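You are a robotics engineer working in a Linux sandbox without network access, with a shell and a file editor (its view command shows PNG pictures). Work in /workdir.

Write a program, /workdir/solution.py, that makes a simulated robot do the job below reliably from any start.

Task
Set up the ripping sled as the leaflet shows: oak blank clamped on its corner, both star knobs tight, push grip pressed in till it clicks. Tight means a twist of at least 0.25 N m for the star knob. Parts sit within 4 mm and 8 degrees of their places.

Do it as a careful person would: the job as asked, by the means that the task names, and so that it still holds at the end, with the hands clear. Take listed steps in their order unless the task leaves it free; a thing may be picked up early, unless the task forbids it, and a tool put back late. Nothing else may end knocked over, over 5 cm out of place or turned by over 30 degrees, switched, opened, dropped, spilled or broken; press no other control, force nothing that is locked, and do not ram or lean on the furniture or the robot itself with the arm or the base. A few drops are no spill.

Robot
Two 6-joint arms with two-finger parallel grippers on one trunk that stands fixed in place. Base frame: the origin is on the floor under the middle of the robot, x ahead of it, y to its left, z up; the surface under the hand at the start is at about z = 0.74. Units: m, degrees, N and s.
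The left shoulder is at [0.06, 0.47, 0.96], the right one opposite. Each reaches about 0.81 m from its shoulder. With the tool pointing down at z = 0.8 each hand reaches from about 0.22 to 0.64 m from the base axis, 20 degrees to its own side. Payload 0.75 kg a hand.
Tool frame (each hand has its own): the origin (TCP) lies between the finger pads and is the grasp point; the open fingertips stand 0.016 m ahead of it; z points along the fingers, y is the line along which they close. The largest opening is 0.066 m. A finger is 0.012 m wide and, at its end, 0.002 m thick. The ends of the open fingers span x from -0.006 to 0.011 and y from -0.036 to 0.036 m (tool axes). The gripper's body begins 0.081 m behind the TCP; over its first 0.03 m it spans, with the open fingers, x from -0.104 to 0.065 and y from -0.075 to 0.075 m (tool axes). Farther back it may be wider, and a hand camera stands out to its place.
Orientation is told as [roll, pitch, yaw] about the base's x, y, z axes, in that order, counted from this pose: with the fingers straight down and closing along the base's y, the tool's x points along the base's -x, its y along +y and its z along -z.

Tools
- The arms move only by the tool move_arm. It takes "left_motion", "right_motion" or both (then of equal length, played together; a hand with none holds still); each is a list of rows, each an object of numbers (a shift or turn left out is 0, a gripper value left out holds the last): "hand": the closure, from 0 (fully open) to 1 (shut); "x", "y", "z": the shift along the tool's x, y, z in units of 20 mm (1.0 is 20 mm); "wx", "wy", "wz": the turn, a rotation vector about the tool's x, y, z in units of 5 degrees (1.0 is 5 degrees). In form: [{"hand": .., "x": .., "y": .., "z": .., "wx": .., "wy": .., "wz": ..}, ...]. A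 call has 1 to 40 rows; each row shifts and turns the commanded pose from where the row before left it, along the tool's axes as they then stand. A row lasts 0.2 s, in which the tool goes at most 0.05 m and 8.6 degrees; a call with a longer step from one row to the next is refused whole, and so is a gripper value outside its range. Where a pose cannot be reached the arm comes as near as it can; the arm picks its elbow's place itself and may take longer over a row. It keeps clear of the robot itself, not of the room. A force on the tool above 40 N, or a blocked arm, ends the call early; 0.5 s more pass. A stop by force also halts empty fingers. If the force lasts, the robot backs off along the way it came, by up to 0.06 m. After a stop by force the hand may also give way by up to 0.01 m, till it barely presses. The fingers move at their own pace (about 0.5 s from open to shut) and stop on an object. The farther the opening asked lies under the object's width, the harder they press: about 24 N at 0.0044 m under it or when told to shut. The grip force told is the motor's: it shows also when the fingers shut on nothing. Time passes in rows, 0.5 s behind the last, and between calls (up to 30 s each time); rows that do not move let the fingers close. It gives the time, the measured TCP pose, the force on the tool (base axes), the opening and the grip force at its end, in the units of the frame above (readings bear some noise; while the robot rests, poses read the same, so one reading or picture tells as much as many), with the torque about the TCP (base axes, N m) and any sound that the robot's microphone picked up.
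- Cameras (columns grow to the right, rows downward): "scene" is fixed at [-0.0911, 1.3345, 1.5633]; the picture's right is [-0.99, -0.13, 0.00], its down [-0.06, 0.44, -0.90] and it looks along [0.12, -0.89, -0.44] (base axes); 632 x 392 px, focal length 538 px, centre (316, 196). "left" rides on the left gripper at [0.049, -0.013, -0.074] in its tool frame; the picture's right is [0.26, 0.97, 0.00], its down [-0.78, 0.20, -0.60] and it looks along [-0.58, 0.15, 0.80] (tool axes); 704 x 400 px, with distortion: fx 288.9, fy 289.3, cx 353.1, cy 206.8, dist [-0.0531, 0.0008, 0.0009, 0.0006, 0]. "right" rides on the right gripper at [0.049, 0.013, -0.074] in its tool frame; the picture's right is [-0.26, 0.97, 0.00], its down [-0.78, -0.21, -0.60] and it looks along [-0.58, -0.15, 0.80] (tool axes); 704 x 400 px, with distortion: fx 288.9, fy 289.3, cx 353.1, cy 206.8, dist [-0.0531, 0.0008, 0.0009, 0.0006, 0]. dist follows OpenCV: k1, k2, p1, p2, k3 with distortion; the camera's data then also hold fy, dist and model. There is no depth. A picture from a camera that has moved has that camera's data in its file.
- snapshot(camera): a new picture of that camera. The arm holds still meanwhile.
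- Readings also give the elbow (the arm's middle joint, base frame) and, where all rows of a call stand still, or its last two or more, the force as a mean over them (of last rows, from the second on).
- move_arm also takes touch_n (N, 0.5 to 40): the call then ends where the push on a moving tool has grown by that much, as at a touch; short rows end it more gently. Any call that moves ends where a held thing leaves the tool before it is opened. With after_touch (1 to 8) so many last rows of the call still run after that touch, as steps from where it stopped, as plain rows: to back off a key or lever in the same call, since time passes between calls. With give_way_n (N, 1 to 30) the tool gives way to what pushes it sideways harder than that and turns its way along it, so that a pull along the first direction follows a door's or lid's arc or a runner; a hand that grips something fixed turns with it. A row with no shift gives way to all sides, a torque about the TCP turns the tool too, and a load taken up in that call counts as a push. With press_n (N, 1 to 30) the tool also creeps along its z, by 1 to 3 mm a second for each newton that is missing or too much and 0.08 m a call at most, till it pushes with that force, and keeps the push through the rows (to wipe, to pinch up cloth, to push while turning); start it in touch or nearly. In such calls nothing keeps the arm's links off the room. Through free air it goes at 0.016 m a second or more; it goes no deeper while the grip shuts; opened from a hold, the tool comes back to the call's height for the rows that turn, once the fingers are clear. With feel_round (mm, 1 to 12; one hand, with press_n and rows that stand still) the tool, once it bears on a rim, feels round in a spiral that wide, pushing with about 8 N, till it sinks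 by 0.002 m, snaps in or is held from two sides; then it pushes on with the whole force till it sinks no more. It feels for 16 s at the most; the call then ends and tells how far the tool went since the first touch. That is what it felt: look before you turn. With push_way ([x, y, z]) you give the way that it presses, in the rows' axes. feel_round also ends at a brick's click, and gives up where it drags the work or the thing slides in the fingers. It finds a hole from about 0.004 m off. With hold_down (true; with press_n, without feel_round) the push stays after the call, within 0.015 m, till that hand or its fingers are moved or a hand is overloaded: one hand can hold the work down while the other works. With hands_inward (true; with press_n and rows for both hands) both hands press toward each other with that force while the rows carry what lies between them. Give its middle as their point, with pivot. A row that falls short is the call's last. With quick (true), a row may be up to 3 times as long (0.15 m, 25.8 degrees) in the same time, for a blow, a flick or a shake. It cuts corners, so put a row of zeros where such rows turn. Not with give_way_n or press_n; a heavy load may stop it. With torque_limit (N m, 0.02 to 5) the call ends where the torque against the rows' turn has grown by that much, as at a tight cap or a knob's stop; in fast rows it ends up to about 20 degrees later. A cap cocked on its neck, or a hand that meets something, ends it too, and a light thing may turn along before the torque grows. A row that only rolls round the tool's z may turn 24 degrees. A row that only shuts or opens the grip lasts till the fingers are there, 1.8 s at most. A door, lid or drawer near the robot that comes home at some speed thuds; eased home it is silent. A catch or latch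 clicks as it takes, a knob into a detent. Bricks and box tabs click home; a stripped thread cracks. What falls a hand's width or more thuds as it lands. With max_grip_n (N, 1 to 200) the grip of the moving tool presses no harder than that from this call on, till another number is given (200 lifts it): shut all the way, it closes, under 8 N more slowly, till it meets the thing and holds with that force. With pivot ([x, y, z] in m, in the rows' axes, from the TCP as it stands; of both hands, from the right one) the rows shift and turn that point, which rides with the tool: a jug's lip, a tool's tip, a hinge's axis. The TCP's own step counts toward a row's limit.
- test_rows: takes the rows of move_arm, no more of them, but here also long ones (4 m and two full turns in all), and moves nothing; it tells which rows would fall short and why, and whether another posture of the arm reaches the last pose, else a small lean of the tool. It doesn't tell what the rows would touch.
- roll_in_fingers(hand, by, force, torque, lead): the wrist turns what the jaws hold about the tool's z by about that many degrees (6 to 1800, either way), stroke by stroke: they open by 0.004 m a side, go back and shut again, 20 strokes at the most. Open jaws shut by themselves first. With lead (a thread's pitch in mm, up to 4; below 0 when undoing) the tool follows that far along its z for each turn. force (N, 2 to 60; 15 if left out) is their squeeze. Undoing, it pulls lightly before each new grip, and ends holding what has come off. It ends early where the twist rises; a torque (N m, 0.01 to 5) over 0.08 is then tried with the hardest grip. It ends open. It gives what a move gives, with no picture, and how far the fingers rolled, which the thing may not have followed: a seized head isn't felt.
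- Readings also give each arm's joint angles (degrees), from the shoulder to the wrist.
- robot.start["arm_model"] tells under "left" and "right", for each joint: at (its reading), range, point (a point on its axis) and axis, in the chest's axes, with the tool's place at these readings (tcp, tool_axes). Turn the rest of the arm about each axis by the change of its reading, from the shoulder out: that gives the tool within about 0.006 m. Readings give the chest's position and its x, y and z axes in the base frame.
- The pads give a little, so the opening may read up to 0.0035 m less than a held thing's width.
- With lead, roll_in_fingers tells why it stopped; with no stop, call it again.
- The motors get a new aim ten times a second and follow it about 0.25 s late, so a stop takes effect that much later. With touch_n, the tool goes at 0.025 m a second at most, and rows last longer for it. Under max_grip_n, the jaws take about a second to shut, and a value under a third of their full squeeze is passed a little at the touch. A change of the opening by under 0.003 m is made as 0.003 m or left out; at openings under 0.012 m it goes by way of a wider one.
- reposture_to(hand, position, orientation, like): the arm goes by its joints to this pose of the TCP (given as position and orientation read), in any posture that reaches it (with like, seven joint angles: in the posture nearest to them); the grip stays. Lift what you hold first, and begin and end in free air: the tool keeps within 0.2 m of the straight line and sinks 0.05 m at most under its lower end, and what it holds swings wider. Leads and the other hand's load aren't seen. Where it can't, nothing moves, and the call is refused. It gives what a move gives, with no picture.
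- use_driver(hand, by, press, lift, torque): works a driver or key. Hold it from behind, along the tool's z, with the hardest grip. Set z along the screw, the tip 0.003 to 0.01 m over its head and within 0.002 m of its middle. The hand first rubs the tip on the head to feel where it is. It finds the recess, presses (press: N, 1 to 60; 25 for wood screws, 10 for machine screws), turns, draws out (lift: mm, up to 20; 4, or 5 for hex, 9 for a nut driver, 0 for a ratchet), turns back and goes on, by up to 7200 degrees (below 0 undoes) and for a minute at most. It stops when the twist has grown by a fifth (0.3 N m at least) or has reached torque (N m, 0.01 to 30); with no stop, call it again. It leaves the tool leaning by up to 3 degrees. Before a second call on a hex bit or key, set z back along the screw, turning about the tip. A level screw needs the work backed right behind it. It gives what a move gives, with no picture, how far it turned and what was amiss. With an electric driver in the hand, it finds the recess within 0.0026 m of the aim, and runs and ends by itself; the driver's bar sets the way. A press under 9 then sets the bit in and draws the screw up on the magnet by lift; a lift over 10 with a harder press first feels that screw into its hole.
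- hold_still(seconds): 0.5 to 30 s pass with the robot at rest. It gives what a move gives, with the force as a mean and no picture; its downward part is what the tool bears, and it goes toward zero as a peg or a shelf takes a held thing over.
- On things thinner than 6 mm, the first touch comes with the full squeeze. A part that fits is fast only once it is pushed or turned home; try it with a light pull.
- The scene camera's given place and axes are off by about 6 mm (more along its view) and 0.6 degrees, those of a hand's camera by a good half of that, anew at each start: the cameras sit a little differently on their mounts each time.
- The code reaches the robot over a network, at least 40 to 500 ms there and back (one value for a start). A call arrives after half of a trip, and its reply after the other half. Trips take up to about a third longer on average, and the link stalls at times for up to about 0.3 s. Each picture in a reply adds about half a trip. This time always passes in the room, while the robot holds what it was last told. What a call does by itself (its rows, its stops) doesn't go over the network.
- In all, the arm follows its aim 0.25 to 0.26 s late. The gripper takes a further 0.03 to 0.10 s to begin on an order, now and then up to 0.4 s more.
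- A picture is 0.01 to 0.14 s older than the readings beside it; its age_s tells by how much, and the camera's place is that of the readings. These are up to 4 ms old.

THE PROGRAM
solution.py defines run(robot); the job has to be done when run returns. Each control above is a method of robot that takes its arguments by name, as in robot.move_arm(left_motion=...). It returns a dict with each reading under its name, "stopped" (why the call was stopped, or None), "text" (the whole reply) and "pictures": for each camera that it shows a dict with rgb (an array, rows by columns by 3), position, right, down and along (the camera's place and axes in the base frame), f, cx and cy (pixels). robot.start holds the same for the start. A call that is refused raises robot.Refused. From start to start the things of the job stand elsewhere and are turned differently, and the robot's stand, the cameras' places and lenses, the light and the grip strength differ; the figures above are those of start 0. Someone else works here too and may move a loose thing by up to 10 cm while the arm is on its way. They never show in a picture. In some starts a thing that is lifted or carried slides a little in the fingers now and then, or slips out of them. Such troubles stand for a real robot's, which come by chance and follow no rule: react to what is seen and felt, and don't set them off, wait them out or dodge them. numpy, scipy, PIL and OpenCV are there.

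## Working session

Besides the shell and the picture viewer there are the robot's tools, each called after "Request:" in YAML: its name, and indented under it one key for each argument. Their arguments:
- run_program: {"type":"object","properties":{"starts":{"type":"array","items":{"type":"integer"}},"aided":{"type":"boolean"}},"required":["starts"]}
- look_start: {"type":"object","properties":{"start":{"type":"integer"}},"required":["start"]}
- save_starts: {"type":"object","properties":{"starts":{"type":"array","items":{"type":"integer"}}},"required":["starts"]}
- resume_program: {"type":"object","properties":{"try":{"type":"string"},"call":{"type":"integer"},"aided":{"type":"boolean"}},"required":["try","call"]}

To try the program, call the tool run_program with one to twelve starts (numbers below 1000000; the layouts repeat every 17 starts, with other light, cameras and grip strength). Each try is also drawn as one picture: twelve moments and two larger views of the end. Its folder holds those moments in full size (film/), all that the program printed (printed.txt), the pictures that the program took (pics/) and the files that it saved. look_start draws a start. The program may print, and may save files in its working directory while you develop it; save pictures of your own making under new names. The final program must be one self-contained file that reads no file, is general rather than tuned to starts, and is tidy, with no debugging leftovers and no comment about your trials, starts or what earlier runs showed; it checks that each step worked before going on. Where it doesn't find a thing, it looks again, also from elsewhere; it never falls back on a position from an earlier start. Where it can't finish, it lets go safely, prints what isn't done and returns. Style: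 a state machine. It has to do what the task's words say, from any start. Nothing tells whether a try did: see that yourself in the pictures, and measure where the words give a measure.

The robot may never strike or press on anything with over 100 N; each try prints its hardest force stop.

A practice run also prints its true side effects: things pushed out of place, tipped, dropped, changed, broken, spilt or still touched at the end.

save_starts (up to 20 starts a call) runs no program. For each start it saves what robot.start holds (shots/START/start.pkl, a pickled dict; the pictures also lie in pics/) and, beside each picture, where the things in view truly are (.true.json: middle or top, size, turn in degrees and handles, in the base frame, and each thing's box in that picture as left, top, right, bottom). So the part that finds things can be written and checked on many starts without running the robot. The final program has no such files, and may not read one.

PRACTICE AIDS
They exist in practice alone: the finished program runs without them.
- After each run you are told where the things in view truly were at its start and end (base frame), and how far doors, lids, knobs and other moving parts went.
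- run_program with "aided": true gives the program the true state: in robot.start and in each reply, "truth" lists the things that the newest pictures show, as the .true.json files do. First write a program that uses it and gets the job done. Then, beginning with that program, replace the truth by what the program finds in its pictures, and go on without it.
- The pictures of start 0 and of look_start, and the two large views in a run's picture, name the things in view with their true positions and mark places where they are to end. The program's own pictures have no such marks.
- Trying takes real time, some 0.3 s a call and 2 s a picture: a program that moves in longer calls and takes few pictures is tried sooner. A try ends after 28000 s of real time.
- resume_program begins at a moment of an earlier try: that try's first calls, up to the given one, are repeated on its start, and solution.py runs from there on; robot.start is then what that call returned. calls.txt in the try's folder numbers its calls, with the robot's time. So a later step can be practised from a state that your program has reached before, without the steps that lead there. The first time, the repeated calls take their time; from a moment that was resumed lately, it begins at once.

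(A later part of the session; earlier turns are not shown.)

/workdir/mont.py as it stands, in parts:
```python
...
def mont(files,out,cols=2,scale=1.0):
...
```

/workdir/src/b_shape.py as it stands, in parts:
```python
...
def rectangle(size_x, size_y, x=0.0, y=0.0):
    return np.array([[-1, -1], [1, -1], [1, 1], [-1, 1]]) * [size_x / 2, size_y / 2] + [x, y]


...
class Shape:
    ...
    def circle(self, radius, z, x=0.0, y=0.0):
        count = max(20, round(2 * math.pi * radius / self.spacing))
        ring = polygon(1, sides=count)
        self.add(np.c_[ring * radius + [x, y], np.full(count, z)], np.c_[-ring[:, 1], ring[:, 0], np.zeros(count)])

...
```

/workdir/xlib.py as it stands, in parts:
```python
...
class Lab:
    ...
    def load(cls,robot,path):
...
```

```bash
cd /workdir && cat src/g_space.py src/h_plan.py xlib.py x2.py
```

```text
from f_arm import *


# ---------------------------------------------------------------- free space

GRIPPER_BOXES = [((-25, 25), (-75, 75), (-108, -81)), ((25, 66), (-30, 30), (-100, -68)),
                 ((-106, -25), (-24, 24), (-150, -98)), ((-30, 30), (-32, 32), (-215, -108))]
# A finger's sections: z, then its span in x and its span out from the pad.
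FINGER_SECTIONS = np.array([(16, -1.3, 8.4, 0, 2.3), (-34, -19.5, 19, 5, 24), (-50, -25, 28, 6.5, 28), (-81, -25, 22, 8, 32)])


def skin(spans, spacing):
    """Points on the faces of a box."""
    axes = [np.linspace(a, b, max(2, round((b - a) / spacing) + 1)) for a, b in spans]
    grid = np.stack(np.meshgrid(*axes), -1).reshape(-1, 3)
    return grid[np.isclose(grid[:, :, None], np.array(spans)[None]).any((1, 2))]


def finger_skin():
    rings = []
    for z in (16, 12, 7, 2, -4, -10, -17, -25, -34, -42, -50, -60, -70):
        x0, x1, y0, y1 = (np.interp(-z, -FINGER_SECTIONS[:, 0], column) for column in FINGER_SECTIONS[:, 1:].T)
        ring = skin(((x0, x1), (y0, y1), (0, 1000)), 5.5 - z / 12 if z < 0 else 5)
        ring = ring[ring[:, 2] == np.unique(ring[:, 2])[1]]
        rings.append(ring * [1, 1, 0] + [0, 0, z])
    return np.vstack(rings)


BODY_SKIN = np.vstack([skin(spans, 17) for spans in GRIPPER_BOXES]) * MM
FINGER_SKIN = finger_skin()


def solid_tops(planes, x, y):
    """How high a convex solid reaches over these spots; minus infinity beside it."""
    room = planes[:, 3] - x[..., None] * planes[:, 0] - y[..., None] * planes[:, 1]
    slope = np.where(np.abs(planes[:, 2]) < 1e-6, 1e-6, planes[:, 2])
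    top = np.where(slope > 0, room / slope, np.inf).min(-1)
    bottom = np.where(slope < 0, room / slope, -np.inf).max(-1)
    return np.where(top > bottom, top, -np.inf)


class Space:
    """How far any point is from the table and from what stands on it."""

    CELL = 2.5 * MM
    LAYER = 3 * MM
    CORNER = np.array([0.0, -0.8])
    X, Y = np.meshgrid(np.arange(400) * CELL + CORNER[0], np.arange(640) * CELL + CORNER[1], indexing="ij")
    FAR = 0.04

    def __init__(self, table, clutter, bodies):
        self.table = table
        self.heights = clutter.copy()
        for shape, pose in bodies:
            self.stamp(self.heights, shape, shift(z=-table) @ pose)
        self.levels = np.r_[np.arange(40) * self.LAYER, 0.12 + np.arange(16) * 4 * self.LAYER]
        self.distance = np.empty((len(self.levels),) + self.X.shape, np.float16)
        below = np.zeros(self.X.shape, np.float32)
        for k, level in enumerate(self.levels):
            beside = cv2.distanceTransform((self.heights < level).astype(np.uint8), cv2.DIST_L2, 3) * self.CELL
            rise = level - self.levels[max(k - 1, 0)]
            below = np.minimum(np.minimum(np.maximum(beside - self.CELL / 2, 0), below + rise), self.FAR)
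            self.distance[k] = below

    @classmethod
    def cells(cls, points):
        index = np.rint((points[..., :2] - cls.CORNER) / cls.CELL).astype(np.intp)
        return np.clip(index[..., 0], 0, cls.X.shape[0] - 1), np.clip(index[..., 1], 0, cls.X.shape[1] - 1)

    @classmethod
    def stamp(cls, heights, shape, pose):
        rows, cols = cls.cells(apply(pose, shape.points))
        area = np.s_[max(rows.min() - 8, 0):rows.max() + 9, max(cols.min() - 8, 0):cols.max() + 9]
        for planes, _ in shape.solids:
            normals = planes[:, :3] @ pose[:3, :3].T
            placed = np.c_[normals, planes[:, 3] + normals @ pose[:3, 3]]
            heights[area] = np.maximum(heights[area], solid_tops(placed, cls.X[area], cls.Y[area]))

    def clear(self, poses, points):
        """For each pose, the least distance of these points of it from anything; below zero within something."""
        where = np.float32(points) @ np.float32(poses[..., :3, :3]).swapaxes(-1, -2) + np.float32(poses[..., None, :3, 3])
        rows, cols = self.cells(where)
        z = where[..., 2] - self.table
        layer = np.clip(np.searchsorted(self.levels, z) - 1, 0, len(self.levels) - 1)
        over = z - self.heights[rows, cols]
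        return np.minimum(self.distance[layer, rows, cols] + self.LAYER / 2, over).min(-1)

    def gripper(self, poses, width):
        """The fingers' clearance, or the body's less a margin for it."""
        fingers = self.clear(poses, np.vstack(on_fingers(FINGER_SKIN, width)))
        return np.minimum(fingers, self.clear(poses, BODY_SKIN) - 6 * MM)
from g_space import *


# ---------------------------------------------------------------- grasps and plans

PAD = np.array([TIP_X, 0, TIP - 4 * MM])
TILTS = (0, 8, 16, 24, 31, 38, 44, 50, -12, -24, -34)


def grasp(point, heading_deg, tilt_deg):
    """The tool's pose with its pads at a point; a positive tilt lowers the camera's side."""
    R = rot_z(heading_deg * DEG) @ rot_y(-tilt_deg * DEG) @ DOWN
    return frame(R, mm(*point) - R @ PAD)


class Kind:
    """How one kind of part is gripped: rows of (pad point, heading, tilt, width, demerit)."""

    def __init__(self, grasps, alike, fits=None):
        self.poses = np.array([grasp(*row[:3]) for row in grasps])
        self.widths = mm(*[row[3] for row in grasps])
        self.demerits = np.array([row[4] for row in grasps], float)
        self.alike, self.fits = (np.array([frame(rot_z(2 * math.pi * k / n)) for k in range(n)])
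                                 for n in (alike, fits or alike))


def tilted(point, headings, width, demerit=0.0, tilts=TILTS):
    return [(point, a, t, width, demerit + (t / 35) ** 2 + 0.3 * (t < 0)) for a in headings for t in tilts]


KINDS = {
    "vee block": Kind(tilted((0, 0, 15.5), [0], 36), 2),
    "end stop": Kind(tilted((0, 0, 36), [0], 16) + tilted((0, 0, 36), [90], 30, 0.3), 2),
    "push grip": Kind([((0, 0, 30), a, t, 18.6, ((abs(t) - 42) / 15) ** 2) for a in [0]
                       for t in (30, 36, 42, 48, 54, 60, -36, -42, -48, -54)], 2, 24),
    "heel post": Kind(tilted((0, 0, 44), [0], 22), 24),
    "blank": Kind(tilted((0, 0, 0), [0], 30, tilts=(0,)), 2),
    "clamp bar": Kind(tilted((-8, 0, 9), [0, 180], 24), 1),
    "washer": Kind(tilted((0, 0, 1), [0], 24), 24),
    "star knob": Kind(tilted((0, 0, 17), [0], 33.5), 6, 24),
}


def strain(arm, space, poses, width, lifts):
    """How awkward each tool pose is for the arm, also when lifted by these offsets; infinite where it won't do."""
    poses = np.asarray(poses)
    flat = poses.reshape(-1, 4, 4)
    raised = np.repeat(flat[None], len(lifts) + 1, 0)
    for k, lift in enumerate(lifts):
        raised[k + 1, :, :3, 3] += lift(flat)
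    q, spare = arm.joints(raised)
    spare, room = spare.min(0), arm.room(q).min(0)
    cost = np.full(len(flat), np.inf)
    ok = np.flatnonzero((spare > 4 * MM) & (room > 5 * DEG) & (np.ptp(q, axis=0).max(-1) < 1))
    if len(ok):
        width = np.broadcast_to(width, poses.shape[:-2]).reshape(-1)[ok]
        clear = np.empty(len(ok))
        for value in np.unique(width):
            same = ok[width == value]
            steps = [flat[same] + (raised[1, same] - flat[same]) * share for share in (0, 0.3, 0.7)]
            clear[width == value] = space.gripper(np.array(steps), value).min(0)
        cost[ok] = (np.maximum(1 - spare[ok] / 0.022, 0) ** 2 * 4 + np.maximum(1 - room[ok] / (25 * DEG), 0) ** 2 * 3
                    + np.where(clear > 1.4 * MM, np.maximum(1 - clear / (7 * MM), 0) ** 2 * 5, np.inf))
    return cost.reshape(poses.shape[:-2])


def backward(distance):
    return lambda poses: -distance * poses[:, :3, 2]


def upward(distance):
    return lambda poses: distance * UP
import pickle
np.set_printoptions(precision=2,suppress=True,linewidth=200)
U6=np.array([MM,MM,MM,DEG,DEG,DEG])
NAMES={'short oak blank':'blank','ripping sled':'sled'}
LOOK=unit([0,-0.42,1.])
class Thing:
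    def __init__(s,kind,pose): s.kind,s.shape,s.pose,s.held,s.done=kind,SHAPES[kind],pose,None,False
class Lab:
    def __init__(s,robot):
        s.robot=robot; s.arms={h:Arm(robot,h) for h in('left','right')}; s.log=[]; s.truth={}; s.things=[]; s.gauge=None
    def snap(s,arm,tag=''):
        r=s.robot.snapshot(camera=arm.side); sight=Sight(arm,r['pictures'][arm.side]).mask()
        for t in r.get('truth') or []: s.truth[t['name'],tuple(t['centre'])]=t
        s.last_truth=r.get('truth'); s.entry=dict(pic=r['pictures'][arm.side],tag=tag,h=arm.side,q=arm.q,w=arm.width,cam=sight.camera,seat=arm.seat,tool=arm.pose(),truth=r.get('truth'),items=[])
        s.log.append(s.entry); return sight
    def save(s): pickle.dump(s.log,open('log.pkl','wb'))
    def mark(s,name):
        st=dict(arms={h:{k:v for k,v in a.__dict__.items() if k!='robot'} for h,a in s.arms.items()},gauge=(s.gauge.origin,s.gauge.state,s.gauge.cov),
          things=[(t.kind,t.pose,t.done,t.c,hasattr(t,'ok'),(t.held[0].side,t.held[1]) if t.held else None) for t in s.things])
        pickle.dump(st,open(name+'.pkl','wb')); print('MARK',name,'clock',max(a.reply['clock'] for a in s.arms.values()))
    @classmethod
    def load(cls,robot,path):
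        st=pickle.load(open(path,'rb')); s=cls.__new__(cls); s.robot=robot; s.log=[]; s.truth={}; s.arms={}; s.things=[]
        for h,d in st['arms'].items(): a=s.arms[h]=Arm.__new__(Arm); a.__dict__.update(d); a.robot=robot
        s.gauge=Gauge(s.arms.values(),st['gauge'][0]); s.gauge.set(st['gauge'][1]); s.gauge.cov=st['gauge'][2]
        for k,p,dn,c,ok,held in st['things']:
            t=Thing(k,p); t.done=dn; t.c=c; s.things.append(t)
            if ok: t.ok=1
            if held: t.held=(s.arms[held[0]],held[1])
        s.remap(); return s
    def park(s,arm): s.travel(arm,arm.joints(frame(rot_z(arm.sign*-0.3)@DOWN,(0.33,-arm.sign*0.45,1.02)))[0])
    def vantage(s,arm,point,dist,az,tilt,roll):
        c=[(a,t,r) for a in az+np.arange(-40,41,10) for t in tilt+np.arange(-10,31,10) for r in roll+np.arange(-30,31,15)]
        R=np.array([rot_z(a*DEG)@rot_y(-t*DEG)@DOWN@rot_z(r*DEG) for a,t,r in c]); T=np.tile(np.eye(4),(len(R),1,1)); T[:,:3,:3]=R
        T[:,:3,3]=point-R@(arm.seat[:3,3]+dist*arm.seat[:3,:3]@LOOK)
        q,sp=arm.joints(T); cost=(((np.array(c)-[az,tilt,roll])/[20,10,20])**2).sum(1)+1e3*((sp<.01)|(arm.room(q)<10*DEG)|(T[:,2,3]<point[2]+.11))
        k=cost.argmin(); return q[k] if cost[k]<1e3 else None
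    def lock(s,sight,wide):
        g=s.gauge; seen,_=g.predict(sight.arm,sight.q); W=sight.camera@seen; cov=g.doubt(sight); S=SHAPES['sled']
        others=[(t.shape,s.where(t)) for t in s.things]
        if wide:
            mot=np.array([frame(rot_z(a*DEG),mm(x,y,z)) for a in range(-12,13,3) for x in range(-42,43,6) for y in range(-42,43,6) for z in(-20,0,20)])
            sc=scan(sight.view,S,seen,mot,13)
            m=max((fit([(sight.view,sight.camera,others)],S,W,cov*4,(8,5,3,2,1.2,.8,.8),W@k) for k in peaks(sc,mot,4,8*MM)),key=lambda m:m.merit)
        else: m=fit([(sight.view,sight.camera,others)],S,W,cov*4,(5,3,2,1.2,.8,.8))
        return m,(sight.arm,sight.q,inv(sight.camera)@m.pose,m.info)
    def where(s,t): return t.held[0].pose()@t.held[1] if t.held else t.pose
    def survey(s,sides=('left','right')):
        for a in s.arms.values(): a.sync()
        for a in s.arms.values(): a.move(a.joints(frame(DOWN,(0.33,-a.sign*0.42,1.04)))[0])
        for t in s.robot.start['truth']: s.truth[t['name'],tuple(t['centre'])]=t
        c=[t['centre'] for t in s.truth.values() if t['name']=='ripping sled'][0]
        s.gauge=Gauge(s.arms.values(),shift(c[0],c[1],.761)); seen=[]
        s.space=Space(.74,np.zeros(Space.X.shape,np.float32),[(SHAPES['sled'],s.gauge.sled)])
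        for a in s.arms.values():
            if a.side not in sides: continue
            P=s.gauge.sled[:3,3]; az=math.degrees(heading(P-a.shoulder)); sights=[]
            for d,da,t,r in((.33,0,0,-a.sign*-45),(.3,0,0,0),(.24,30,15,-60),(.24,-30,15,60),(.22,0,35,0),(.27,0,10,a.sign*-100)):
                q=s.vantage(a,P,d,az+da,t,r)
                if q is None: print('no vantage',d,da,t,r); continue
                a.move(q); sights.append(s.snap(a,'sled'))
            for k in sights: k.view.free[:]=1
            a.seat,sc=find_mount([k.view for k in sights[:3]],a.width,a.seat); out=[]
            for k in sights:
                m,z=s.lock(k.mask(),len(out)<3); out.append(m.score)
                if m.score>.68: seen.append(z); s.gauge.learn(seen,True)
            print(a.side,round(sc,2),np.array(out),a.errors[5:11]/DEG)
            s.park(a)
        for t in s.truth.values():
            k=NAMES.get(t['name'],t['name']); c=np.array(t['centre']); y=(t['yaw']+90)*DEG
            if k not in KINDS or any(norm(o.c-c)<.005 for o in s.things): continue
            P=frame(rot_z(y),(c[0],c[1],t['foot_top_z'][0] if k=='washer' else .74))
            if k=='blank': P=frame(rot_z(y),c)
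            if k=='push grip': P=frame(rot_z(y)@rot_y(t['tilt']*DEG),c)@shift(z=-.0385)
            s.things.append(Thing(k,s.gauge.sled@inv(s.gauge.origin)@P)); s.things[-1].c=c
    def remap(s,without=None):
        s.space=Space(s.gauge.sled[2,3]-.021,np.zeros(Space.X.shape,np.float32),[(SHAPES['sled'],s.gauge.sled)]+[(t.shape,t.pose) for t in s.things if t is not without and not t.held])
    def travel(s,arm,q,**kw):
        for lift in np.arange(0,40,4)*DEG:
            corners=[q] if lift==0 else [arm.q-[0,lift,0,0,0,0],q-[0,lift,0,0,0,0],q]
            pts=[arm.q]+corners; path=np.linspace(pts[-3] if lift else pts[0],pts[-2] if lift else pts[1],40)
            if arm.pose(path)[:,2,3].min()>0.90 or (lift==0 and np.abs(q-arm.q).max()<.1): break
        return arm.move(*corners,**kw)
    def line(s,arm,T,pace=.012,**kw):
        "straight, keeping the present lag"
        A=arm.pose(); g=gap(A,T); n=max(1,int(norm(g[:3])/.015)+1)
        qs=[arm.joints(A@nudge(g*k/n))[0] for k in range(1,n+1)]
        return arm.play(arm.route([q+arm.aim-arm.q for q in qs],pace),**kw)
    def settle(s,arm,T,point,tol=(.7,.7,1.5),tries=8,verbose=False):
        for i in range(tries+1):
            A=arm.pose(); f=lambda A:np.r_[apply(A,point),rotvec(A[:3,:3]@T[:3,:3].T)]
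            e=f(T)-f(A)
            if verbose: print('   ',e/U6,(arm.q-arm.aim)/DEG)
            if (norm(e[:2])<tol[0]*MM and abs(e[2])<tol[2]*MM and norm(e[3:])<1.5*DEG) or i==tries: break
            J=np.array([(f(arm.pose(arm.q+1e-4*d))-f(A))/1e-4 for d in np.eye(6)]).T
            w=1/(np.array([.3,.3,.3*tol[2]/tol[0],.8,.8,.5])*U6); damp=1/(np.array([.25,.1 if abs(e[2])<5*MM else 1,.4,1.5,1.5,2])*DEG)
            dq=np.linalg.lstsq(np.vstack([J*w[:,None],np.diag(damp)]),np.r_[e*w,np.zeros(6)],rcond=None)[0]
            arm.play([arm.aim+dq/2,arm.aim+dq])
        return e/U6,i
    def refine(s,arm,t,tag='look',cov=spread(3,3,.7,.2,.2,4)):
        k=s.snap(arm,tag); others=[(o.shape,s.where(o)) for o in s.things if o is not t]+[(SHAPES['sled'],s.gauge.sled)]
        starts=[t.pose]
        if t.kind=='clamp bar' and not hasattr(t,'ok'): starts=[t.pose@shift(.004),t.pose@frame(rot_z(math.pi))@shift(.004)]
        if t.kind=='star knob' and not hasattr(t,'ok'): starts=[t.pose@frame(rot_z(a*DEG)) for a in range(0,60,10)]
        if t.kind=='push grip':
            cov=spread(2,3,3,4,3,.01)
            if not hasattr(t,'ok'): starts=[shift(*t.c)@frame(rot_z(a*DEG))@shift(*-t.c)@t.pose for a in range(0,360,15)]
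        m=max((fit([(k.view,k.camera,others)],t.shape,P,cov,(6,4,2,1.2,.8)) for P in starts),key=lambda m:m.merit)
        0 and print('  refine',t.kind,round(m.score,2),m.count,gap(t.pose,m.pose)/U6); t.pose=m.pose; t.ok=1; s.entry['items']=[(t.kind,m.pose)]
    def in_hand(s,arm,t,tag='hand',sled=False):
        k=s.snap(arm,tag); A=arm.pose()
        ad=adjoint(inv(t.held[1])@shift(*PAD)); cov=ad@spread(1.5,.7,1.5,2,5,2)@ad.T
        m=fit([(k.view,k.camera,[(SHAPES['sled'],s.gauge.sled)]+[(o.shape,o.pose) for o in s.things if o is not t])],t.shape,A@t.held[1],cov,(6,4,2,1.2,.8,.8))
        sd=np.sqrt(np.diag(np.linalg.inv(m.info+np.linalg.inv(cov))))/U6
        (tag!='over') and print('  in hand',round(m.score,2),m.count,gap(A@t.held[1],m.pose)/U6,'sd',sd); t.held=(arm,inv(A)@m.pose); s.entry['items']=[(t.kind,m.pose)]
        if sled:
            s.gauge.loosen(.0005,.2*DEG); m,z=s.lock(k,False); (tag!='over') and print('  sled',round(m.score,2),m.count,gap(s.gauge.sled,m.pose)/U6); s.entry['items'].append(('sled',m.pose))
            if m.score>.6: s.gauge.learn([z]); return arm.camera()@z[2]
            return s.gauge.sled
    def plan(s,t,goal,sides=('left','right'),rise=.05):
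        K=KINDS[t.kind]; s.remap(t); best=[]
        for h in sides:
            a=s.arms[h]
            pick=strain(a,s.space,t.pose@K.alike[None]@K.poses[:,None],np.minimum(K.widths+.02,OPEN)[:,None],[backward(.06),upward(.06)])
            put=strain(a,s.space,goal@K.fits[None]@K.poses[:,None],K.widths[:,None]+.006,[upward(rise)])
            c=pick.min(1)+put.min(1)+K.demerits; f=c.argmin(); best.append((c[f],h,f,pick[f].argmin(),put[f].argmin()))
        c,h,f,i,j=min(best); print(t.kind,'plan',h,round(c,2),'family',f,'tilt',round(math.degrees(math.acos(-K.poses[f][2,2]))))
        return (s.arms[h],K.alike[i]@K.poses[f],K.widths[f],K.fits[j]@inv(K.alike[i]),c) if c<1e9 else None
    def pick(s,arm,t,G,w,lift=.05):
        s.travel(arm,arm.joints(t.pose@G@shift(z=-.06))[0],hand=1-min(w+.02,OPEN)/OPEN)
        s.refine(arm,t)
        s.line(arm,t.pose@G@shift(z=-.02)); s.refine(arm,t)
        s.line(arm,t.pose@G@shift(z=-.004),.006); print('  settle',*s.settle(arm,t.pose@G,PAD,(1,1,1.2)))
        t.held=(arm,inv(arm.pose())@t.pose); t.held[1][1,3]-=apply(t.held[1],apply(G,PAD))[1]
        arm.grip(0,4); print('  grip',arm.width,arm.read('grip_force'),'tool moved',gap(t.pose@inv(t.held[1]),arm.pose())/U6)
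        s.line(arm,shift(z=lift)@arm.pose(),.02); s.in_hand(arm,t)
    def say(s,arm,t,goal,tag=''):
        print('  ',tag,gap(goal,s.where(t))/U6,'F',arm.read('wrist_force'),'w',arm.width,(arm.reply['stopped'] or '')[:90])
    def over(s,arm,t,seat,h):
        "bring the held part h above its seat (given in the sled frame)"
        s.travel(arm,arm.joints(shift(z=h+.025)@s.gauge.sled@seat@inv(t.held[1]))[0]); s.in_hand(arm,t,'over',True)
        s.line(arm,shift(z=h+.005)@s.gauge.sled@seat@inv(t.held[1]),.006)
        goal=s.in_hand(arm,t,'near',True)@seat
        print('  settle',*s.settle(arm,shift(z=h)@goal@inv(t.held[1]),t.held[1][:3,3],(.6,.6,1.5)))
        return goal
    def feel(s,arm,n=6,**kw):
        way=arm.pose()[:3,:3].T@-UP; t0=arm.reply['clock']
        arm.play([arm.aim]*kw.pop('rows',3),press_n=n,push_way=way.tolist(),**kw); arm.aim=arm.q-arm.sag(arm.q)
        print('  took',round(arm.reply['clock']-t0,1),{k:v for k,v in arm.reply.items() if 'sound' in k or 'heard' in k})
    def leave(s,arm,t,w,lift=.06):
        t.pose=s.where(t); t.held=None; t.done=True
        arm.grip(w+.008); s.line(arm,arm.pose()@shift(z=-lift),.015); arm.sync()
    def check(s,arm,t,seat):
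        k=s.snap(arm,'check'); s.gauge.loosen(.001,.4*DEG); m,z=s.lock(k,False); old=s.gauge.sled
        if m.score>.6: s.gauge.learn([z])
        others=[(o.shape,s.where(o)) for o in s.things if o is not t]+[(SHAPES['sled'],s.gauge.sled)]
        r=fit([(k.view,k.camera,others)],t.shape,m.pose@seat,spread(1,1,2,2,2,2),(4,2,1.2,.8),t.pose); t.pose=r.pose; s.entry['items']=[(t.kind,r.pose),('sled',m.pose)]
        print('  RESULT',t.kind,round(r.score,2),gap(m.pose@seat,t.pose)/U6,'sled',round(m.score,2),gap(s.gauge.origin,s.gauge.sled)/U6)
    def job(s,kind,y,depth,seats=None,insert=None):
        best=None
        for t in [t for t in s.things if t.kind==kind and not t.done]:
            for seat in seats or [SEATS[kind](y)]:
                p=s.plan(t,s.gauge.sled@seat,rise=depth*MM+.025)
                if p and (best is None or p[4]<best[2][4]): best=t,seat,p
        if not best: print('NO PLAN',kind); return
        t,seat,(arm,G,w,turn,_)=best; seat=seat@turn; s.remap(t)
        s.pick(arm,t,G,w)
        goal=s.over(arm,t,seat,depth*MM+.003); s.say(arm,t,goal,'above')
        if insert: insert(s,arm,t,goal)
        else: s.feel(arm,8,feel_round=3)
        s.say(arm,t,goal,'felt')
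        s.leave(arm,t,w); s.check(arm,t,seat); s.park(arm)
SEATS={'vee block':lambda y:shift(*mm(-32,70*y,-8)),'end stop':lambda y:shift(*mm(-32,129*y,-14)),'heel post':lambda y:shift(*mm(44,70*y,-13)),'push grip':lambda y:shift(*mm(38,0,-12.8)),
 'clamp bar':lambda y:shift(*mm(10,70*y,50)),'washer':lambda y:shift(*mm(10,70*y,66)),'star knob':lambda y:shift(*mm(10,70*y,68))}
def plain(n):
    def f(L,arm,t,goal):
        L.feel(arm,n,rows=10); L.say(arm,t,goal,'plain')
        if gap(goal,L.where(t))[2]>.003 and t.kind!='blank': L.feel(arm,8 if t.kind!='push grip' else 15,feel_round=2.5)
    return f
def run(robot):
    L=Lab(robot)
    try:
        L.survey(); L.mark('m0')
        for y in(1,-1): L.job('vee block',y,8,insert=plain(3))
        for y in(1,-1): L.job('end stop',y,14,insert=plain(3))
        L.mark('m1')
        L.job('push grip',0,13,insert=plain(3)); print(L.arms['right'].reply['text'])
        for y in(1,-1): L.job('heel post',y,13,insert=plain(3))
        L.mark('m2')
        L.job('blank',0,30,[shift(*mm(-32,0,29))@frame(rot_y(a*DEG)) for a in(45,-45)],plain(3))
        for y in(1,-1): L.job('clamp bar',y,26,insert=plain(3))
        L.mark('m3')
    finally: L.save()
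```

View /workdir/start0/pics/000_scene.png

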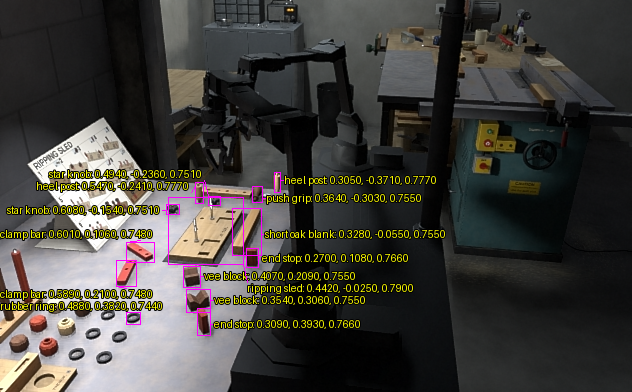

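```bash
cd /workdir && ls runs runs/012_start0 runs/012_start0/film && cat runs/012_start0/printed.txt | head -80; ls shots/0 shots/0/pics; ./py - <<'E'
import json
d=json.load(open('/workdir/shots/0/pics/000_scene.true.json'))
for t in (d if isinstance(d,list) else d['things']): print({k:v for k,v in t.items() if k not in('box','handles')})
E
```

```text
runs:
002_start1
003_start0
004_start0
005_start0
006_start0
007_start0
008_start0
008_start10
008_start3
008_start6
009_start0
009_start3
010_start3
011_start0
012_start0

runs/012_start0:
calls.txt
film
film.png
log.pkl
m0.pkl
m1.pkl
pics
printed.txt
solution.py

runs/012_start0/film:
00_0s.png
01_14s.png
02_40s.png
03_57s.png
04_73s.png
05_93s.png
06_105s.png
07_142s.png
08_159s.png
09_186s.png
10_230s.png
11_244s.png
left 0.84 [0.86 0.85 0.85 0.87 0.76 0.86] [ 0.01 -0.21  0.38 -1.95  1.8   1.62]
right 0.86 [0.89 0.88 0.89 0.86 0.79 0.87] [ 1.25  0.16  0.31 -3.77 -1.31 -6.1 ]
MARK m0 clock 73.5
vee block plan left 1.47 family 0 tilt 0
vee block plan left 1.41 family 0 tilt 0
  settle [ 0.07  0.26  0.37  0.4   0.53 -0.04] 1
  grip 0.0354 24.1 tool moved [ 0.1  -0.35  0.38  0.    0.1   0.1 ]
  in hand 0.8 199 [-0.15 -0.11  0.2   0.16  0.08  0.01] sd [0.11 0.18 0.15 0.4  0.18 0.21]
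  in hand 0.62 189 [ 0.59  0.16  0.52 -0.22 -0.56  0.08] sd [0.14 0.23 0.18 0.5  0.21 0.24]
  sled 0.75 242 [-0.05 -0.19  0.07 -0.05 -0.01  0.02]
  settle [-0.14 -0.22 -0.8  -0.27  0.05 -0.27] 6
   above [ 0.14  0.22 11.8   0.27 -0.05  0.27] F [-3.2  2.5  0.5] w 0.0354 
  took 2.7 {}
   plain [ 1.8  -2.29  8.09 -0.04 -0.44  0.25] F [-2.2  3.6  3.6] w 0.0354 
  took 18.0 {}
   felt [ 1.77  1.77  0.19 -0.66 -0.23 -0.62] F [ 1.5 -1.2  4.4] w 0.0354 stopped in row 3 (left hand): it sank and bears again, or is held from two sides; the comm
  RESULT vee block 0.72 [ 0.64  0.7   0.16 -0.01 -0.93  0.22] sled 0.82 [ 0.81  1.83 -1.9   0.01 -0.    0.47]
vee block plan left inf family 0 tilt 0
NO PLAN vee block
end stop plan left 0.0 family 0 tilt 0
end stop plan left 0.11 family 1 tilt 8
  settle [ 0.79 -0.4   0.6   0.71  0.69  0.39] 3
  grip 0.0151 23.9 tool moved [-0.88  0.79 -0.01 -0.09 -0.3   0.21]
  in hand 0.73 126 [-0.75 -0.69 -0.39 -1.41  0.77  0.12] sd [0.23 0.14 0.39 0.21 0.32 0.37]
  in hand 0.62 126 [-0.17 -0.28  0.26  0.02  0.46 -0.04] sd [0.27 0.15 0.38 0.21 0.36 0.35]
  sled 0.71 115 [ 0.18  0.17  0.48  0.1  -0.1  -0.04]
  settle [-0.54 -0.49  0.33 -0.92 -0.85 -0.03] 8
   above [ 0.57  0.52 16.67  0.93  0.84  0.02] F [ 1.1 -1.6 -1.5] w 0.0151 
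  took 2.7 {}
   plain [ 2.18 -2.28 11.86  0.4   0.47 -0.02] F [-1.5  1.7  6.6] w 0.0151 
  took 18.2 {}
   felt [ 0.83 -0.64 -2.15 -0.25  0.03 -0.03] F [-2.2  0.   2.4] w 0.0151 stopped in row 3 (left hand): it sank and bears again, or is held from two sides; the comm
  RESULT end stop 0.78 [-0.43 -0.79  0.64 -0.31  0.79  1.01] sled 0.8 [-0.54  3.35 -1.96  0.01  0.    0.47]
end stop plan left inf family 0 tilt 0
NO PLAN end stop
MARK m1 clock 195.0
push grip plan right 0.69 family 3 tilt 48
  settle [ 0.6   8.52 -7.04 -4.4   0.82  0.55] 8
  grip 0.0267 23.9 tool moved [ 1.74  1.2   3.16 -0.66  0.09  0.75]
  in hand 0.77 152 [-1.33 -0.02 -0.16  0.46 -0.18 -0.24] sd [0.36 0.11 0.12 0.21 0.72 1.92]
  in hand 0.12 104 [-2.61 -0.64 -0.54 -0.77  2.7  -0.05] sd [0.94 0.23 0.55 0.6  1.36 1.97]
  sled 0.0 0 [ 0. -0. -0.  0.  0. -0.]
Traceback (most recent call last):
  File "solution.py", line 1101, in run
    L.job('push grip',0,13,insert=plain(3)); print(L.arms['right'].reply['text'])
    ~~~~~^^^^^^^^^^^^^^^^^^^^^^^^^^^^^^^^^^
  File "solution.py", line 1080, in job
    goal=s.over(arm,t,seat,depth*MM+.003); s.say(arm,t,goal,'above')
  File "solution.py", line 1056, in over
    print('  settle',*s.settle(arm,shift(z=h)@goal@inv(t.held[1]),t.held[1][:3,3],(.6,.6,1.5)))
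                      ~~~~~~~~^^^^^^^^^^^^^^^^^^^^^^^^^^^^^^^^^^^^^^^^^^^^^^^^^^^^^^^^^^^^^^^^
  File "solution.py", line 1010, in settle
    arm.play([arm.aim+dq/2,arm.aim+dq])
    ~~~~~~~~^^^^^^^^^^^^^^^^^^^^^^^^^^^
  File "solution.py", line 653, in play
    self.note(self.robot.move_arm(**{self.side + "_motion": rows}, **options))
              ~~~~~~~~~~~~~~~~~~~^^^^^^^^^^^^^^^^^^^^^^^^^^^^^^^^^^^^^^^^^^^^
Refused: row 1 steps farther than a row can; nothing moved
shots/0:
pics
start.pkl

shots/0/pics:
000_left.json
000_left.png
000_left.true.json
000_right.json
000_right.png
000_right.true.json
000_scene.json
000_scene.png
000_scene.true.json
{'name': 'vee block', 'centre': [0.354, 0.306, 0.755], 'size': [0.036, 0.048, 0.03], 'yaw': 127.0, 'tilt': 0, 'foot_top_z': [0.74, 0.77]}
{'name': 'end stop', 'centre': [0.27, 0.108, 0.766], 'size': [0.016, 0.03, 0.052], 'yaw': -84.0, 'tilt': 0, 'foot_top_z': [0.74, 0.792]}
{'name': 'heel post', 'centre': [0.305, -0.371, 0.777], 'size': [0.022, 0.022, 0.075], 'yaw': 108.0, 'tilt': 0, 'foot_top_z': [0.74, 0.815]}
{'name': 'clamp bar', 'centre': [0.601, 0.106, 0.748], 'size': [0.024, 0.1, 0.016], 'yaw': 57.0, 'tilt': 0, 'foot_top_z': [0.74, 0.756]}
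{'name': 'washer', 'centre': [0.272, -0.31, 0.753], 'size': [0.024, 0.024, 0.002], 'yaw': -90.0, 'tilt': 0, 'foot_top_z': [0.752, 0.754]}
{'name': 'vee block', 'centre': [0.407, 0.209, 0.755], 'size': [0.036, 0.048, 0.03], 'yaw': 29.0, 'tilt': 0, 'foot_top_z': [0.74, 0.77]}
{'name': 'end stop', 'centre': [0.309, 0.393, 0.766], 'size': [0.016, 0.03, 0.052], 'yaw': -140.0, 'tilt': 0, 'foot_top_z': [0.74, 0.792]}
{'name': 'heel post', 'centre': [0.547, -0.241, 0.777], 'size': [0.022, 0.022, 0.075], 'yaw': -81.0, 'tilt': 0, 'foot_top_z': [0.74, 0.815]}
{'name': 'clamp bar', 'centre': [0.589, 0.21, 0.748], 'size': [0.024, 0.1, 0.016], 'yaw': -169.0, 'tilt': 0, 'foot_top_z': [0.74, 0.756]}
{'name': 'washer', 'centre': [0.328, -0.31, 0.753], 'size': [0.024, 0.024, 0.002], 'yaw': -90.0, 'tilt': 0, 'foot_top_z': [0.752, 0.754]}
{'name': 'short oak blank', 'centre': [0.328, -0.055, 0.755], 'size': [0.239, 0.03, 0.03], 'yaw': -88.0, 'tilt': 0, 'foot_top_z': [0.74, 0.77]}
{'name': 'star knob', 'centre': [0.494, -0.236, 0.751], 'size': [0.039, 0.039, 0.023], 'yaw': -93.0, 'tilt': 0, 'foot_top_z': [0.74, 0.763]}
{'name': 'star knob', 'centre': [0.608, -0.154, 0.751], 'size': [0.039, 0.039, 0.023], 'yaw': 36.0, 'tilt': 0, 'foot_top_z': [0.74, 0.763]}
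{'name': 'push grip', 'centre': [0.364, -0.303, 0.755], 'size': [0.035, 0.035, 0.077], 'yaw': 150.0, 'tilt': 83, 'foot_top_z': [0.731, 0.779]}
{'name': 'ripping sled', 'centre': [0.442, -0.025, 0.79], 'size': [0.3, 0.129, 0.094], 'yaw': -90.0, 'tilt': 0, 'foot_top_z': [0.743, 0.837]}
{'name': 'rubber ring', 'centre': [0.488, 0.382, 0.744], 'size': [0.032, 0.03, 0.008], 'yaw': -90.0, 'tilt': 0, 'foot_top_z': [0.74, 0.748]}
```

```bash
cd /workdir && cat dev.py show.py mont.py && cat > lay.py <<'E'
import json,glob,numpy as np,cv2,math
def things(n):
    out={}
    for c in('scene','left','right'):
        d=json.load(open(f'/workdir/shots/{n}/pics/000_{c}.true.json'))
        for t in (d if isinstance(d,list) else d['things']): out[t['name'],tuple(t['centre'])]=t
    return list(out.values())
if __name__=='__main__':
    col={'vee block':(40,80,140),'end stop':(0,0,200),'heel post':(0,140,255),'clamp bar':(0,0,255),'washer':(120,120,120),'short oak blank':(100,170,200),'star knob':(0,0,0),'push grip':(200,0,200),'ripping sled':(150,200,220)}
    ims=[]
    for n in range(17):
        im=np.full((300,520,3),255,np.uint8); P=lambda x,y:(int(260-y*450),int(340-x*450))
        for s in(.47,-.47): cv2.circle(im,P(.06,s),int(.595*450),(200,200,200),1)
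        T=things(n)
        for t in T:
            x,y,_=t['centre']; a=math.radians(t['yaw']); sx,sy=t['size'][:2]
            if t['name']=='push grip': sx=.077
            pts=[P(x+u*sx/2*math.cos(a)-v*sy/2*math.sin(a),y+u*sx/2*math.sin(a)+v*sy/2*math.cos(a)) for u,v in((1,1),(1,-1),(-1,-1),(-1,1))]
            cv2.fillPoly(im,[np.array(pts)],col.get(t['name'],(0,200,0)))
        cv2.putText(im,f'{n} n={len(T)}',(5,15),0,.5,(0,0,0)); cv2.rectangle(im,(0,0),(519,299),(0,0,0)); ims.append(im)
    ims.append(ims[0]*0)
    cv2.imwrite('v/a.png',np.vstack([np.hstack(ims[i:i+3]) for i in range(0,18,3)]))
E
./py lay.py
```

```text
import sys,pickle,time
sys.path.insert(0,'/workdir/src')
from d_hand import *
from mont import mont
np.set_printoptions(precision=2,suppress=True,linewidth=200)
U6=np.array([MM,MM,MM,DEG,DEG,DEG])
def given(pic):
    R=np.array([pic['right'],pic['down'],pic['along']]).T; u,_,v=np.linalg.svd(R); return frame(u@v,pic['position'])
def readpose(d,h):
    return frame(Rotation.from_euler('xyz',d[h+'_orientation'],degrees=True).as_matrix()@np.diag([-1.,1,-1]),d[h+'_position'])
def draw(view,items,scale=2,gam=0.7,crop=None,mask=False):
    im=(255*(view.rgb[...,::-1]/255.)**gam).astype(np.uint8)
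    if mask: im[view.free==0]=im[view.free==0]//2+np.array([60,0,0],np.uint8)
    im=cv2.resize(im,None,fx=scale,fy=scale,interpolation=cv2.INTER_CUBIC)
    for k,(sh,T) in enumerate(items):
        P,_=sh.outlines(inv(T)[:3,3]); C=apply(T,P); uv=view.pixels(C); ok=view.shows(uv)&(C[:,2]>0.02)
        for j,(s2,T2) in enumerate(items):
            if j!=k: Ti=inv(T2); ok[ok]&=~s2.hides(apply(Ti,C[ok]),Ti[:3,3])
        for u in uv[ok]: cv2.circle(im,tuple(np.rint(((u+.5)*scale-.5)*16).astype(int).tolist()),10,[(0,255,0),(255,255,0),(0,255,255),(255,0,255)][k%4],-1,cv2.LINE_AA,4)
    if crop is not None:
        x0,y0,x1,y1=crop; im=im[max(0,int(y0*scale)):int(y1*scale),max(0,int(x0*scale)):int(x1*scale)]
    return im
from dev import *
from e_parts import *
log=pickle.load(open(sys.argv[1]+'/log.pkl','rb'))
tags=sys.argv[2].split(','); ims=[]
for i,d in enumerate(log):
    if d['tag'] in tags or str(i) in tags:
        v=View(d['pic']); v.free=free_pixels(v,d['seat'],d['w'])
        im=draw(v,[(SHAPES[k],inv(d['cam'])@P) for k,P in d['items']],float(sys.argv[4]) if len(sys.argv)>4 else 1,.65,(100,0,604,300))
        cv2.putText(im,f"{i} {d['tag']}",(5,18),0,.6,(0,0,255),2); ims.append(im)
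mont(ims,'v/a.png',int(sys.argv[3]) if len(sys.argv)>3 else 3)
import sys, cv2, numpy as np
def mont(files,out,cols=2,scale=1.0):
    ims=[cv2.imread(f) if isinstance(f,str) else f for f in files]
    ims=[cv2.resize(i,None,fx=scale,fy=scale,interpolation=cv2.INTER_CUBIC if scale>1 else cv2.INTER_AREA) for i in ims]
    h=max(i.shape[0] for i in ims); w=max(i.shape[1] for i in ims)
    rows=(len(ims)+cols-1)//cols
    M=np.zeros((rows*h,cols*w,3),np.uint8)
    for k,i in enumerate(ims):
        M[k//cols*h:k//cols*h+i.shape[0],k%cols*w:k%cols*w+i.shape[1]]=i
    cv2.imwrite(out,M)
if __name__=='__main__':
    mont(sys.argv[4:],sys.argv[1],int(sys.argv[2]),float(sys.argv[3]))
```

View /workdir/v/a.png

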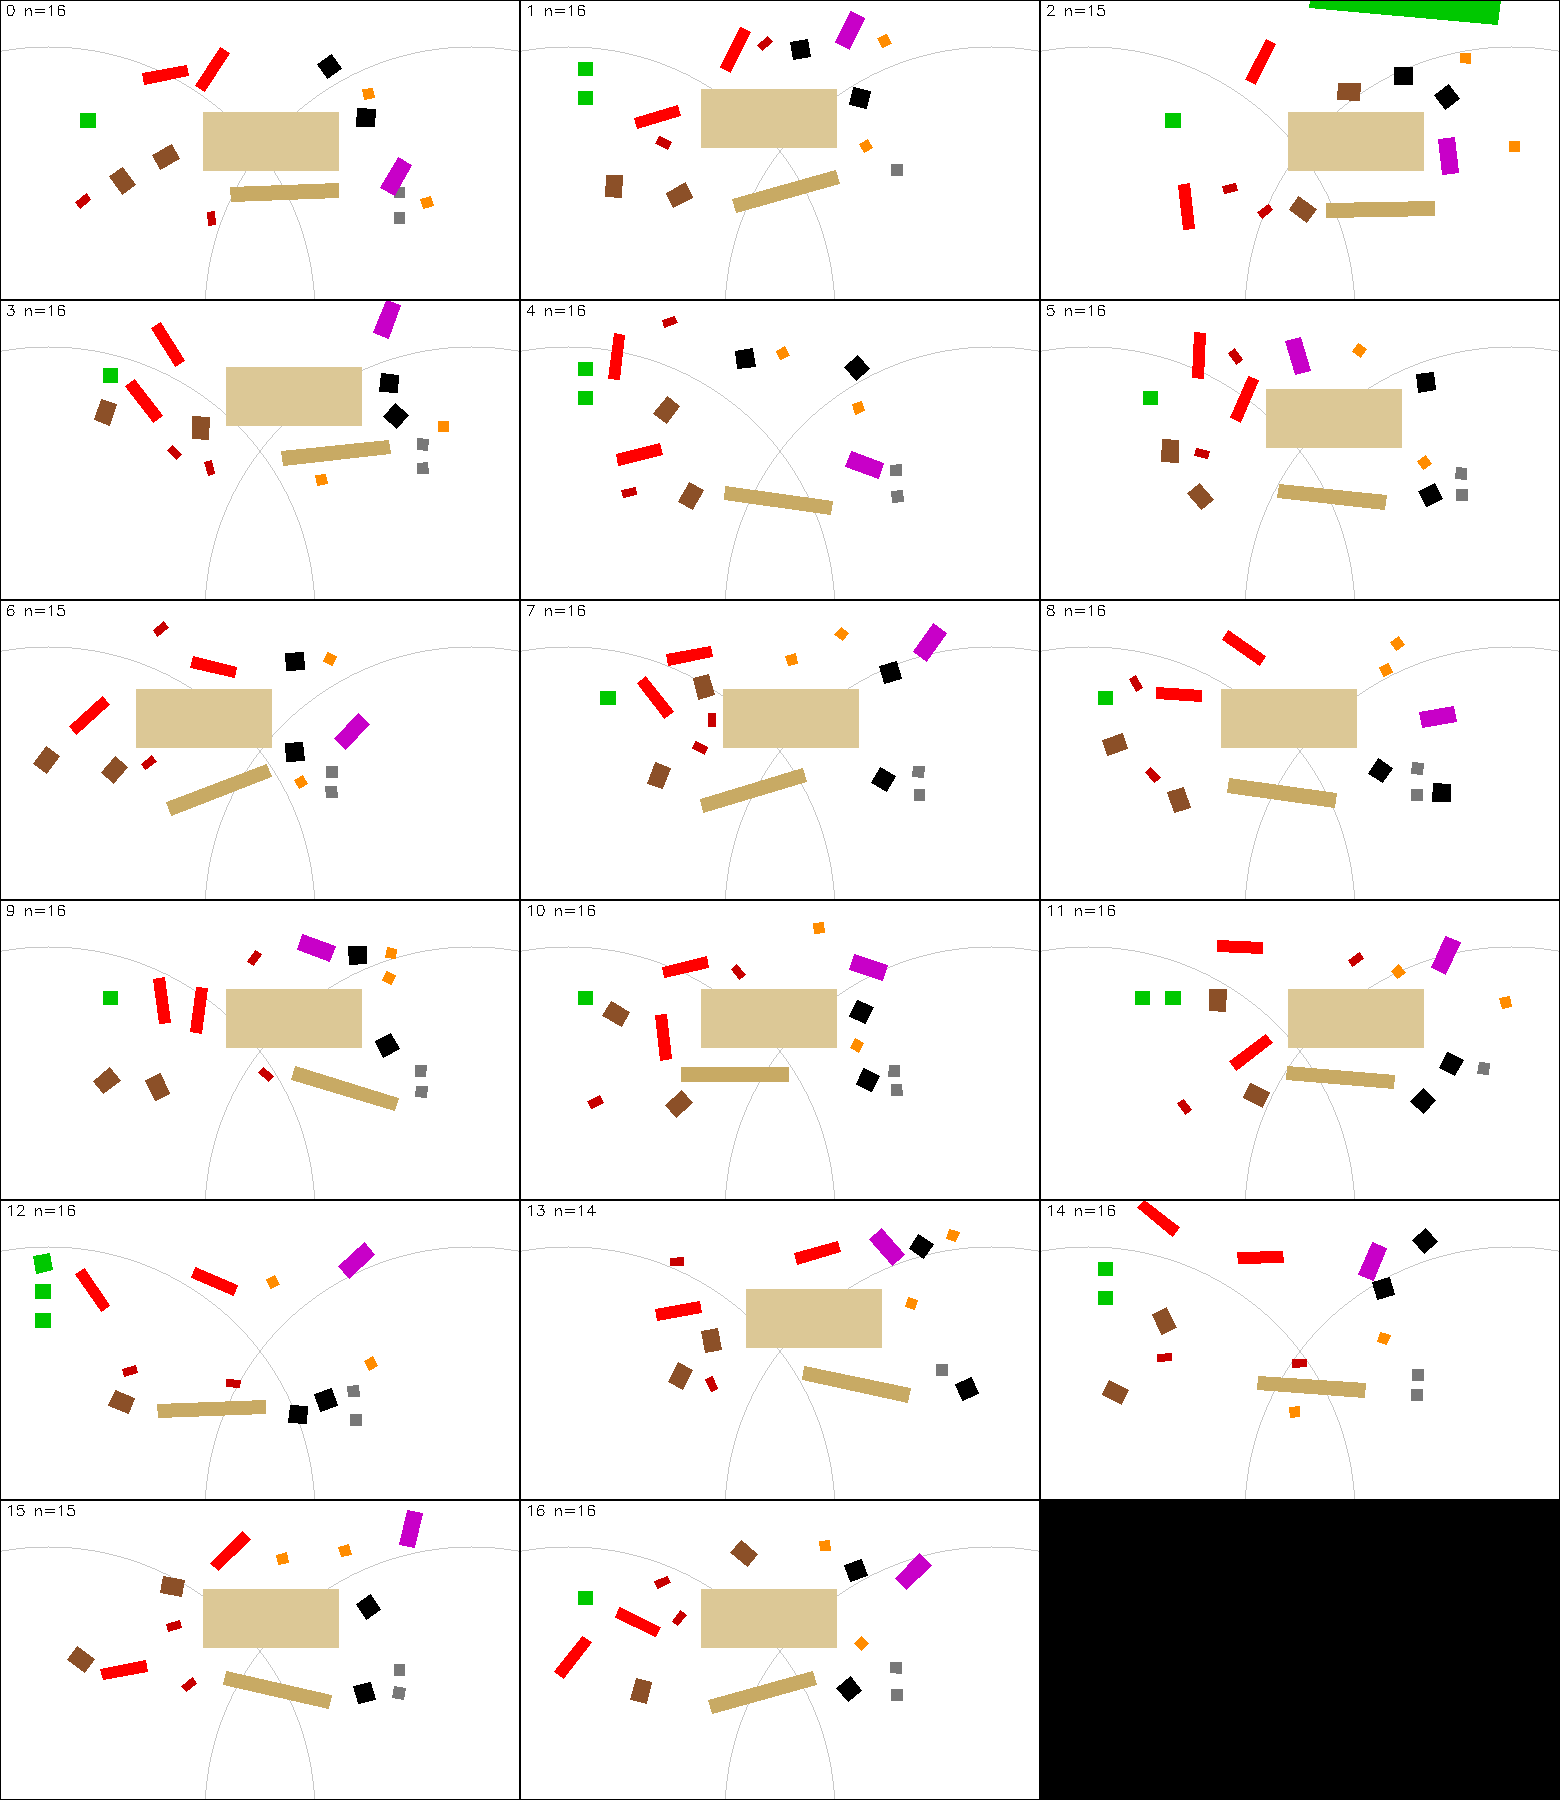

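```bash
cd /workdir
./py - <<'E'
from dev import *
V=pickle.load(open('v/views008.pkl','rb'))
print(type(V), V.keys() if isinstance(V,dict) else len(V))
k=list(V)[0] if isinstance(V,dict) else 0
print(len(V[k]), V[k][0].keys() if isinstance(V[k],list) else V[k].keys())
E
cat runs/008_start0/solution.py | tail -50
```

```text
<class 'list'> 295
8 dict_keys(['st', 'h', 'tag', 'pic', 'cam', 'mount', 'w', 'truth'])
    p,R=fk(h,q);P=HULL@R.T+p
    return P[:,2].min()>zmin and P[:,0].max()<0.74 and P[:,0].min()>0.15
def okpath(h,a,b,zmin): return all(okq(h,a+(b-a)*t,zmin) for t in np.linspace(0,1,12)[1:])
def run(robot):
    log=[];rng=np.random.default_rng(int(robot.start['left_position'][0]*1e4))
    arms={h:Arm(robot,h,log) for h in('left','right')}
    for h,A in arms.items():
        p=[0.3,-0.42*SG[h],1.05]
        A.r=robot.reposture_to(hand=h,position=p,orientation=[0,0,0]);A.cp,A.cR=np.array(p),ori([0,0,0]);A.cq=ik(h,A.cp,A.cR)
    T={(t['name'],tuple(t['centre'])):t for t in robot.start['truth']}
    for h,A in arms.items():
        A.goq(ik(h,np.array([0.36,-0.15*SG[h],1.05]),tool(20*SG[h],0)))
        T.update({(t['name'],tuple(t['centre'])):t for t in A.snap('over')['truth']})
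        A.goq(ik(h,np.array([0.3,-0.42*SG[h],1.05]),tool(0,0)))
    sled=np.array([t['centre'] for t in T.values() if t['name']=='ripping sled'][0]);sled[2]=.761
    for h,A in arms.items():
        home=A.cq.copy();pic=robot.start['pictures'][h];p0,R0_=pose(robot.start,h)
        Mp=R0_.T@(pic['position']-p0);MR=R0_.T@np.array([pic['right'],pic['down'],pic['along']]).T
        def sees(q,pt):
            p,R=fk(h,q);c=MR.T@(R.T@(pt-p)-Mp);return c[0]/c[2],c[1]/c[2],c[2]
        def visit(test,zr,tag,around,rad,tilt):
            for k in range(6000):
                p=np.r_[around[:2]+rng.uniform(-rad,rad,2),rng.uniform(*zr)]
                a=math.degrees(math.atan2(p[1]-SH[h][1],p[0]-SH[h][0]))
                q=ik(h,p,tool(a+rng.uniform(-60,60),rng.uniform(*tilt),rng.uniform(-80,80)))
                if okq(h,q,zr[0]-0.016) and test(q):
                    if okpath(h,A.cq,q,0.85): A.goq(q,tail=2)
                    else:
                        up=lambda q:ik(h,fk(h,q)[0]+[0,0,0.08],fk(h,q)[1])
                        a,b=up(A.cq),up(q)
                        if a is None or b is None or not okpath(h,a,b,0.86): continue
                        A.goq(a);A.goq(b);A.goq(q,tail=2)
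                    d=A.snap(tag);d['cq']=q;return True
        def t1(q):
            u,v,z=sees(q,sled);return abs(u)<0.5 and -0.55<v<-0.05 and 0.12<z<0.36
        for k in range(22): visit(t1,(0.88,1.05),'sled',sled,0.3,(-25,45))
        done=set()
        for (n,c),t in T.items():
            c=np.array(c)
            if n in done or n in('ripping sled','leaflet','rubber ring') or np.linalg.norm(c[:2]-SH[h][:2])>0.56: continue
            done.add(n)
            def t2(q):
                u,v,z=sees(q,c);return abs(u)<0.25 and -0.55<v<-0.1 and 0.08<z<(0.17 if 'blank' not in n else .25)
            for k in range(3): visit(t2,(0.85,0.9) if n in('heel post','short oak blank') else (0.835,0.87),('part',t),c,0.12,(-20,40))
        A.goq(ik(h,A.cp*[1,1,0]+[0,0,.95],A.cR) if ik(h,A.cp*[1,1,0]+[0,0,.95],A.cR) is not None else A.cq)
        A.goq(ik(h,np.array([0.40,sled[1]-SG[h]*(0.25 if h=='left' else 0.2),0.92]),tool(SG[h]*(0 if h=='left' else 40),-10,0)))
        for hand in (0,0.4,0.7,0):
            A.hold(3,hand);d=A.snap(('f',hand))
        A.goq(home)
    pickle.dump(log,open('log.pkl','wb'));print(len(log))
```

```bash
cd /workdir && ./py - <<'E'
from dev import *
V=pickle.load(open('v/views008.pkl','rb'))
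ims=[]
for st in (0,3,6,10):
    for h in('left','right'):
        c=[d for d in V if d['st']==st and d['h']==h and d['tag']=='sled']
        c.sort(key=lambda d:-d['cam'][2,3])
        ims.append(c[0]['pic']['rgb'][...,::-1])
mont(ims,'v/a.png',2)
E
```

```text
(no output)
```

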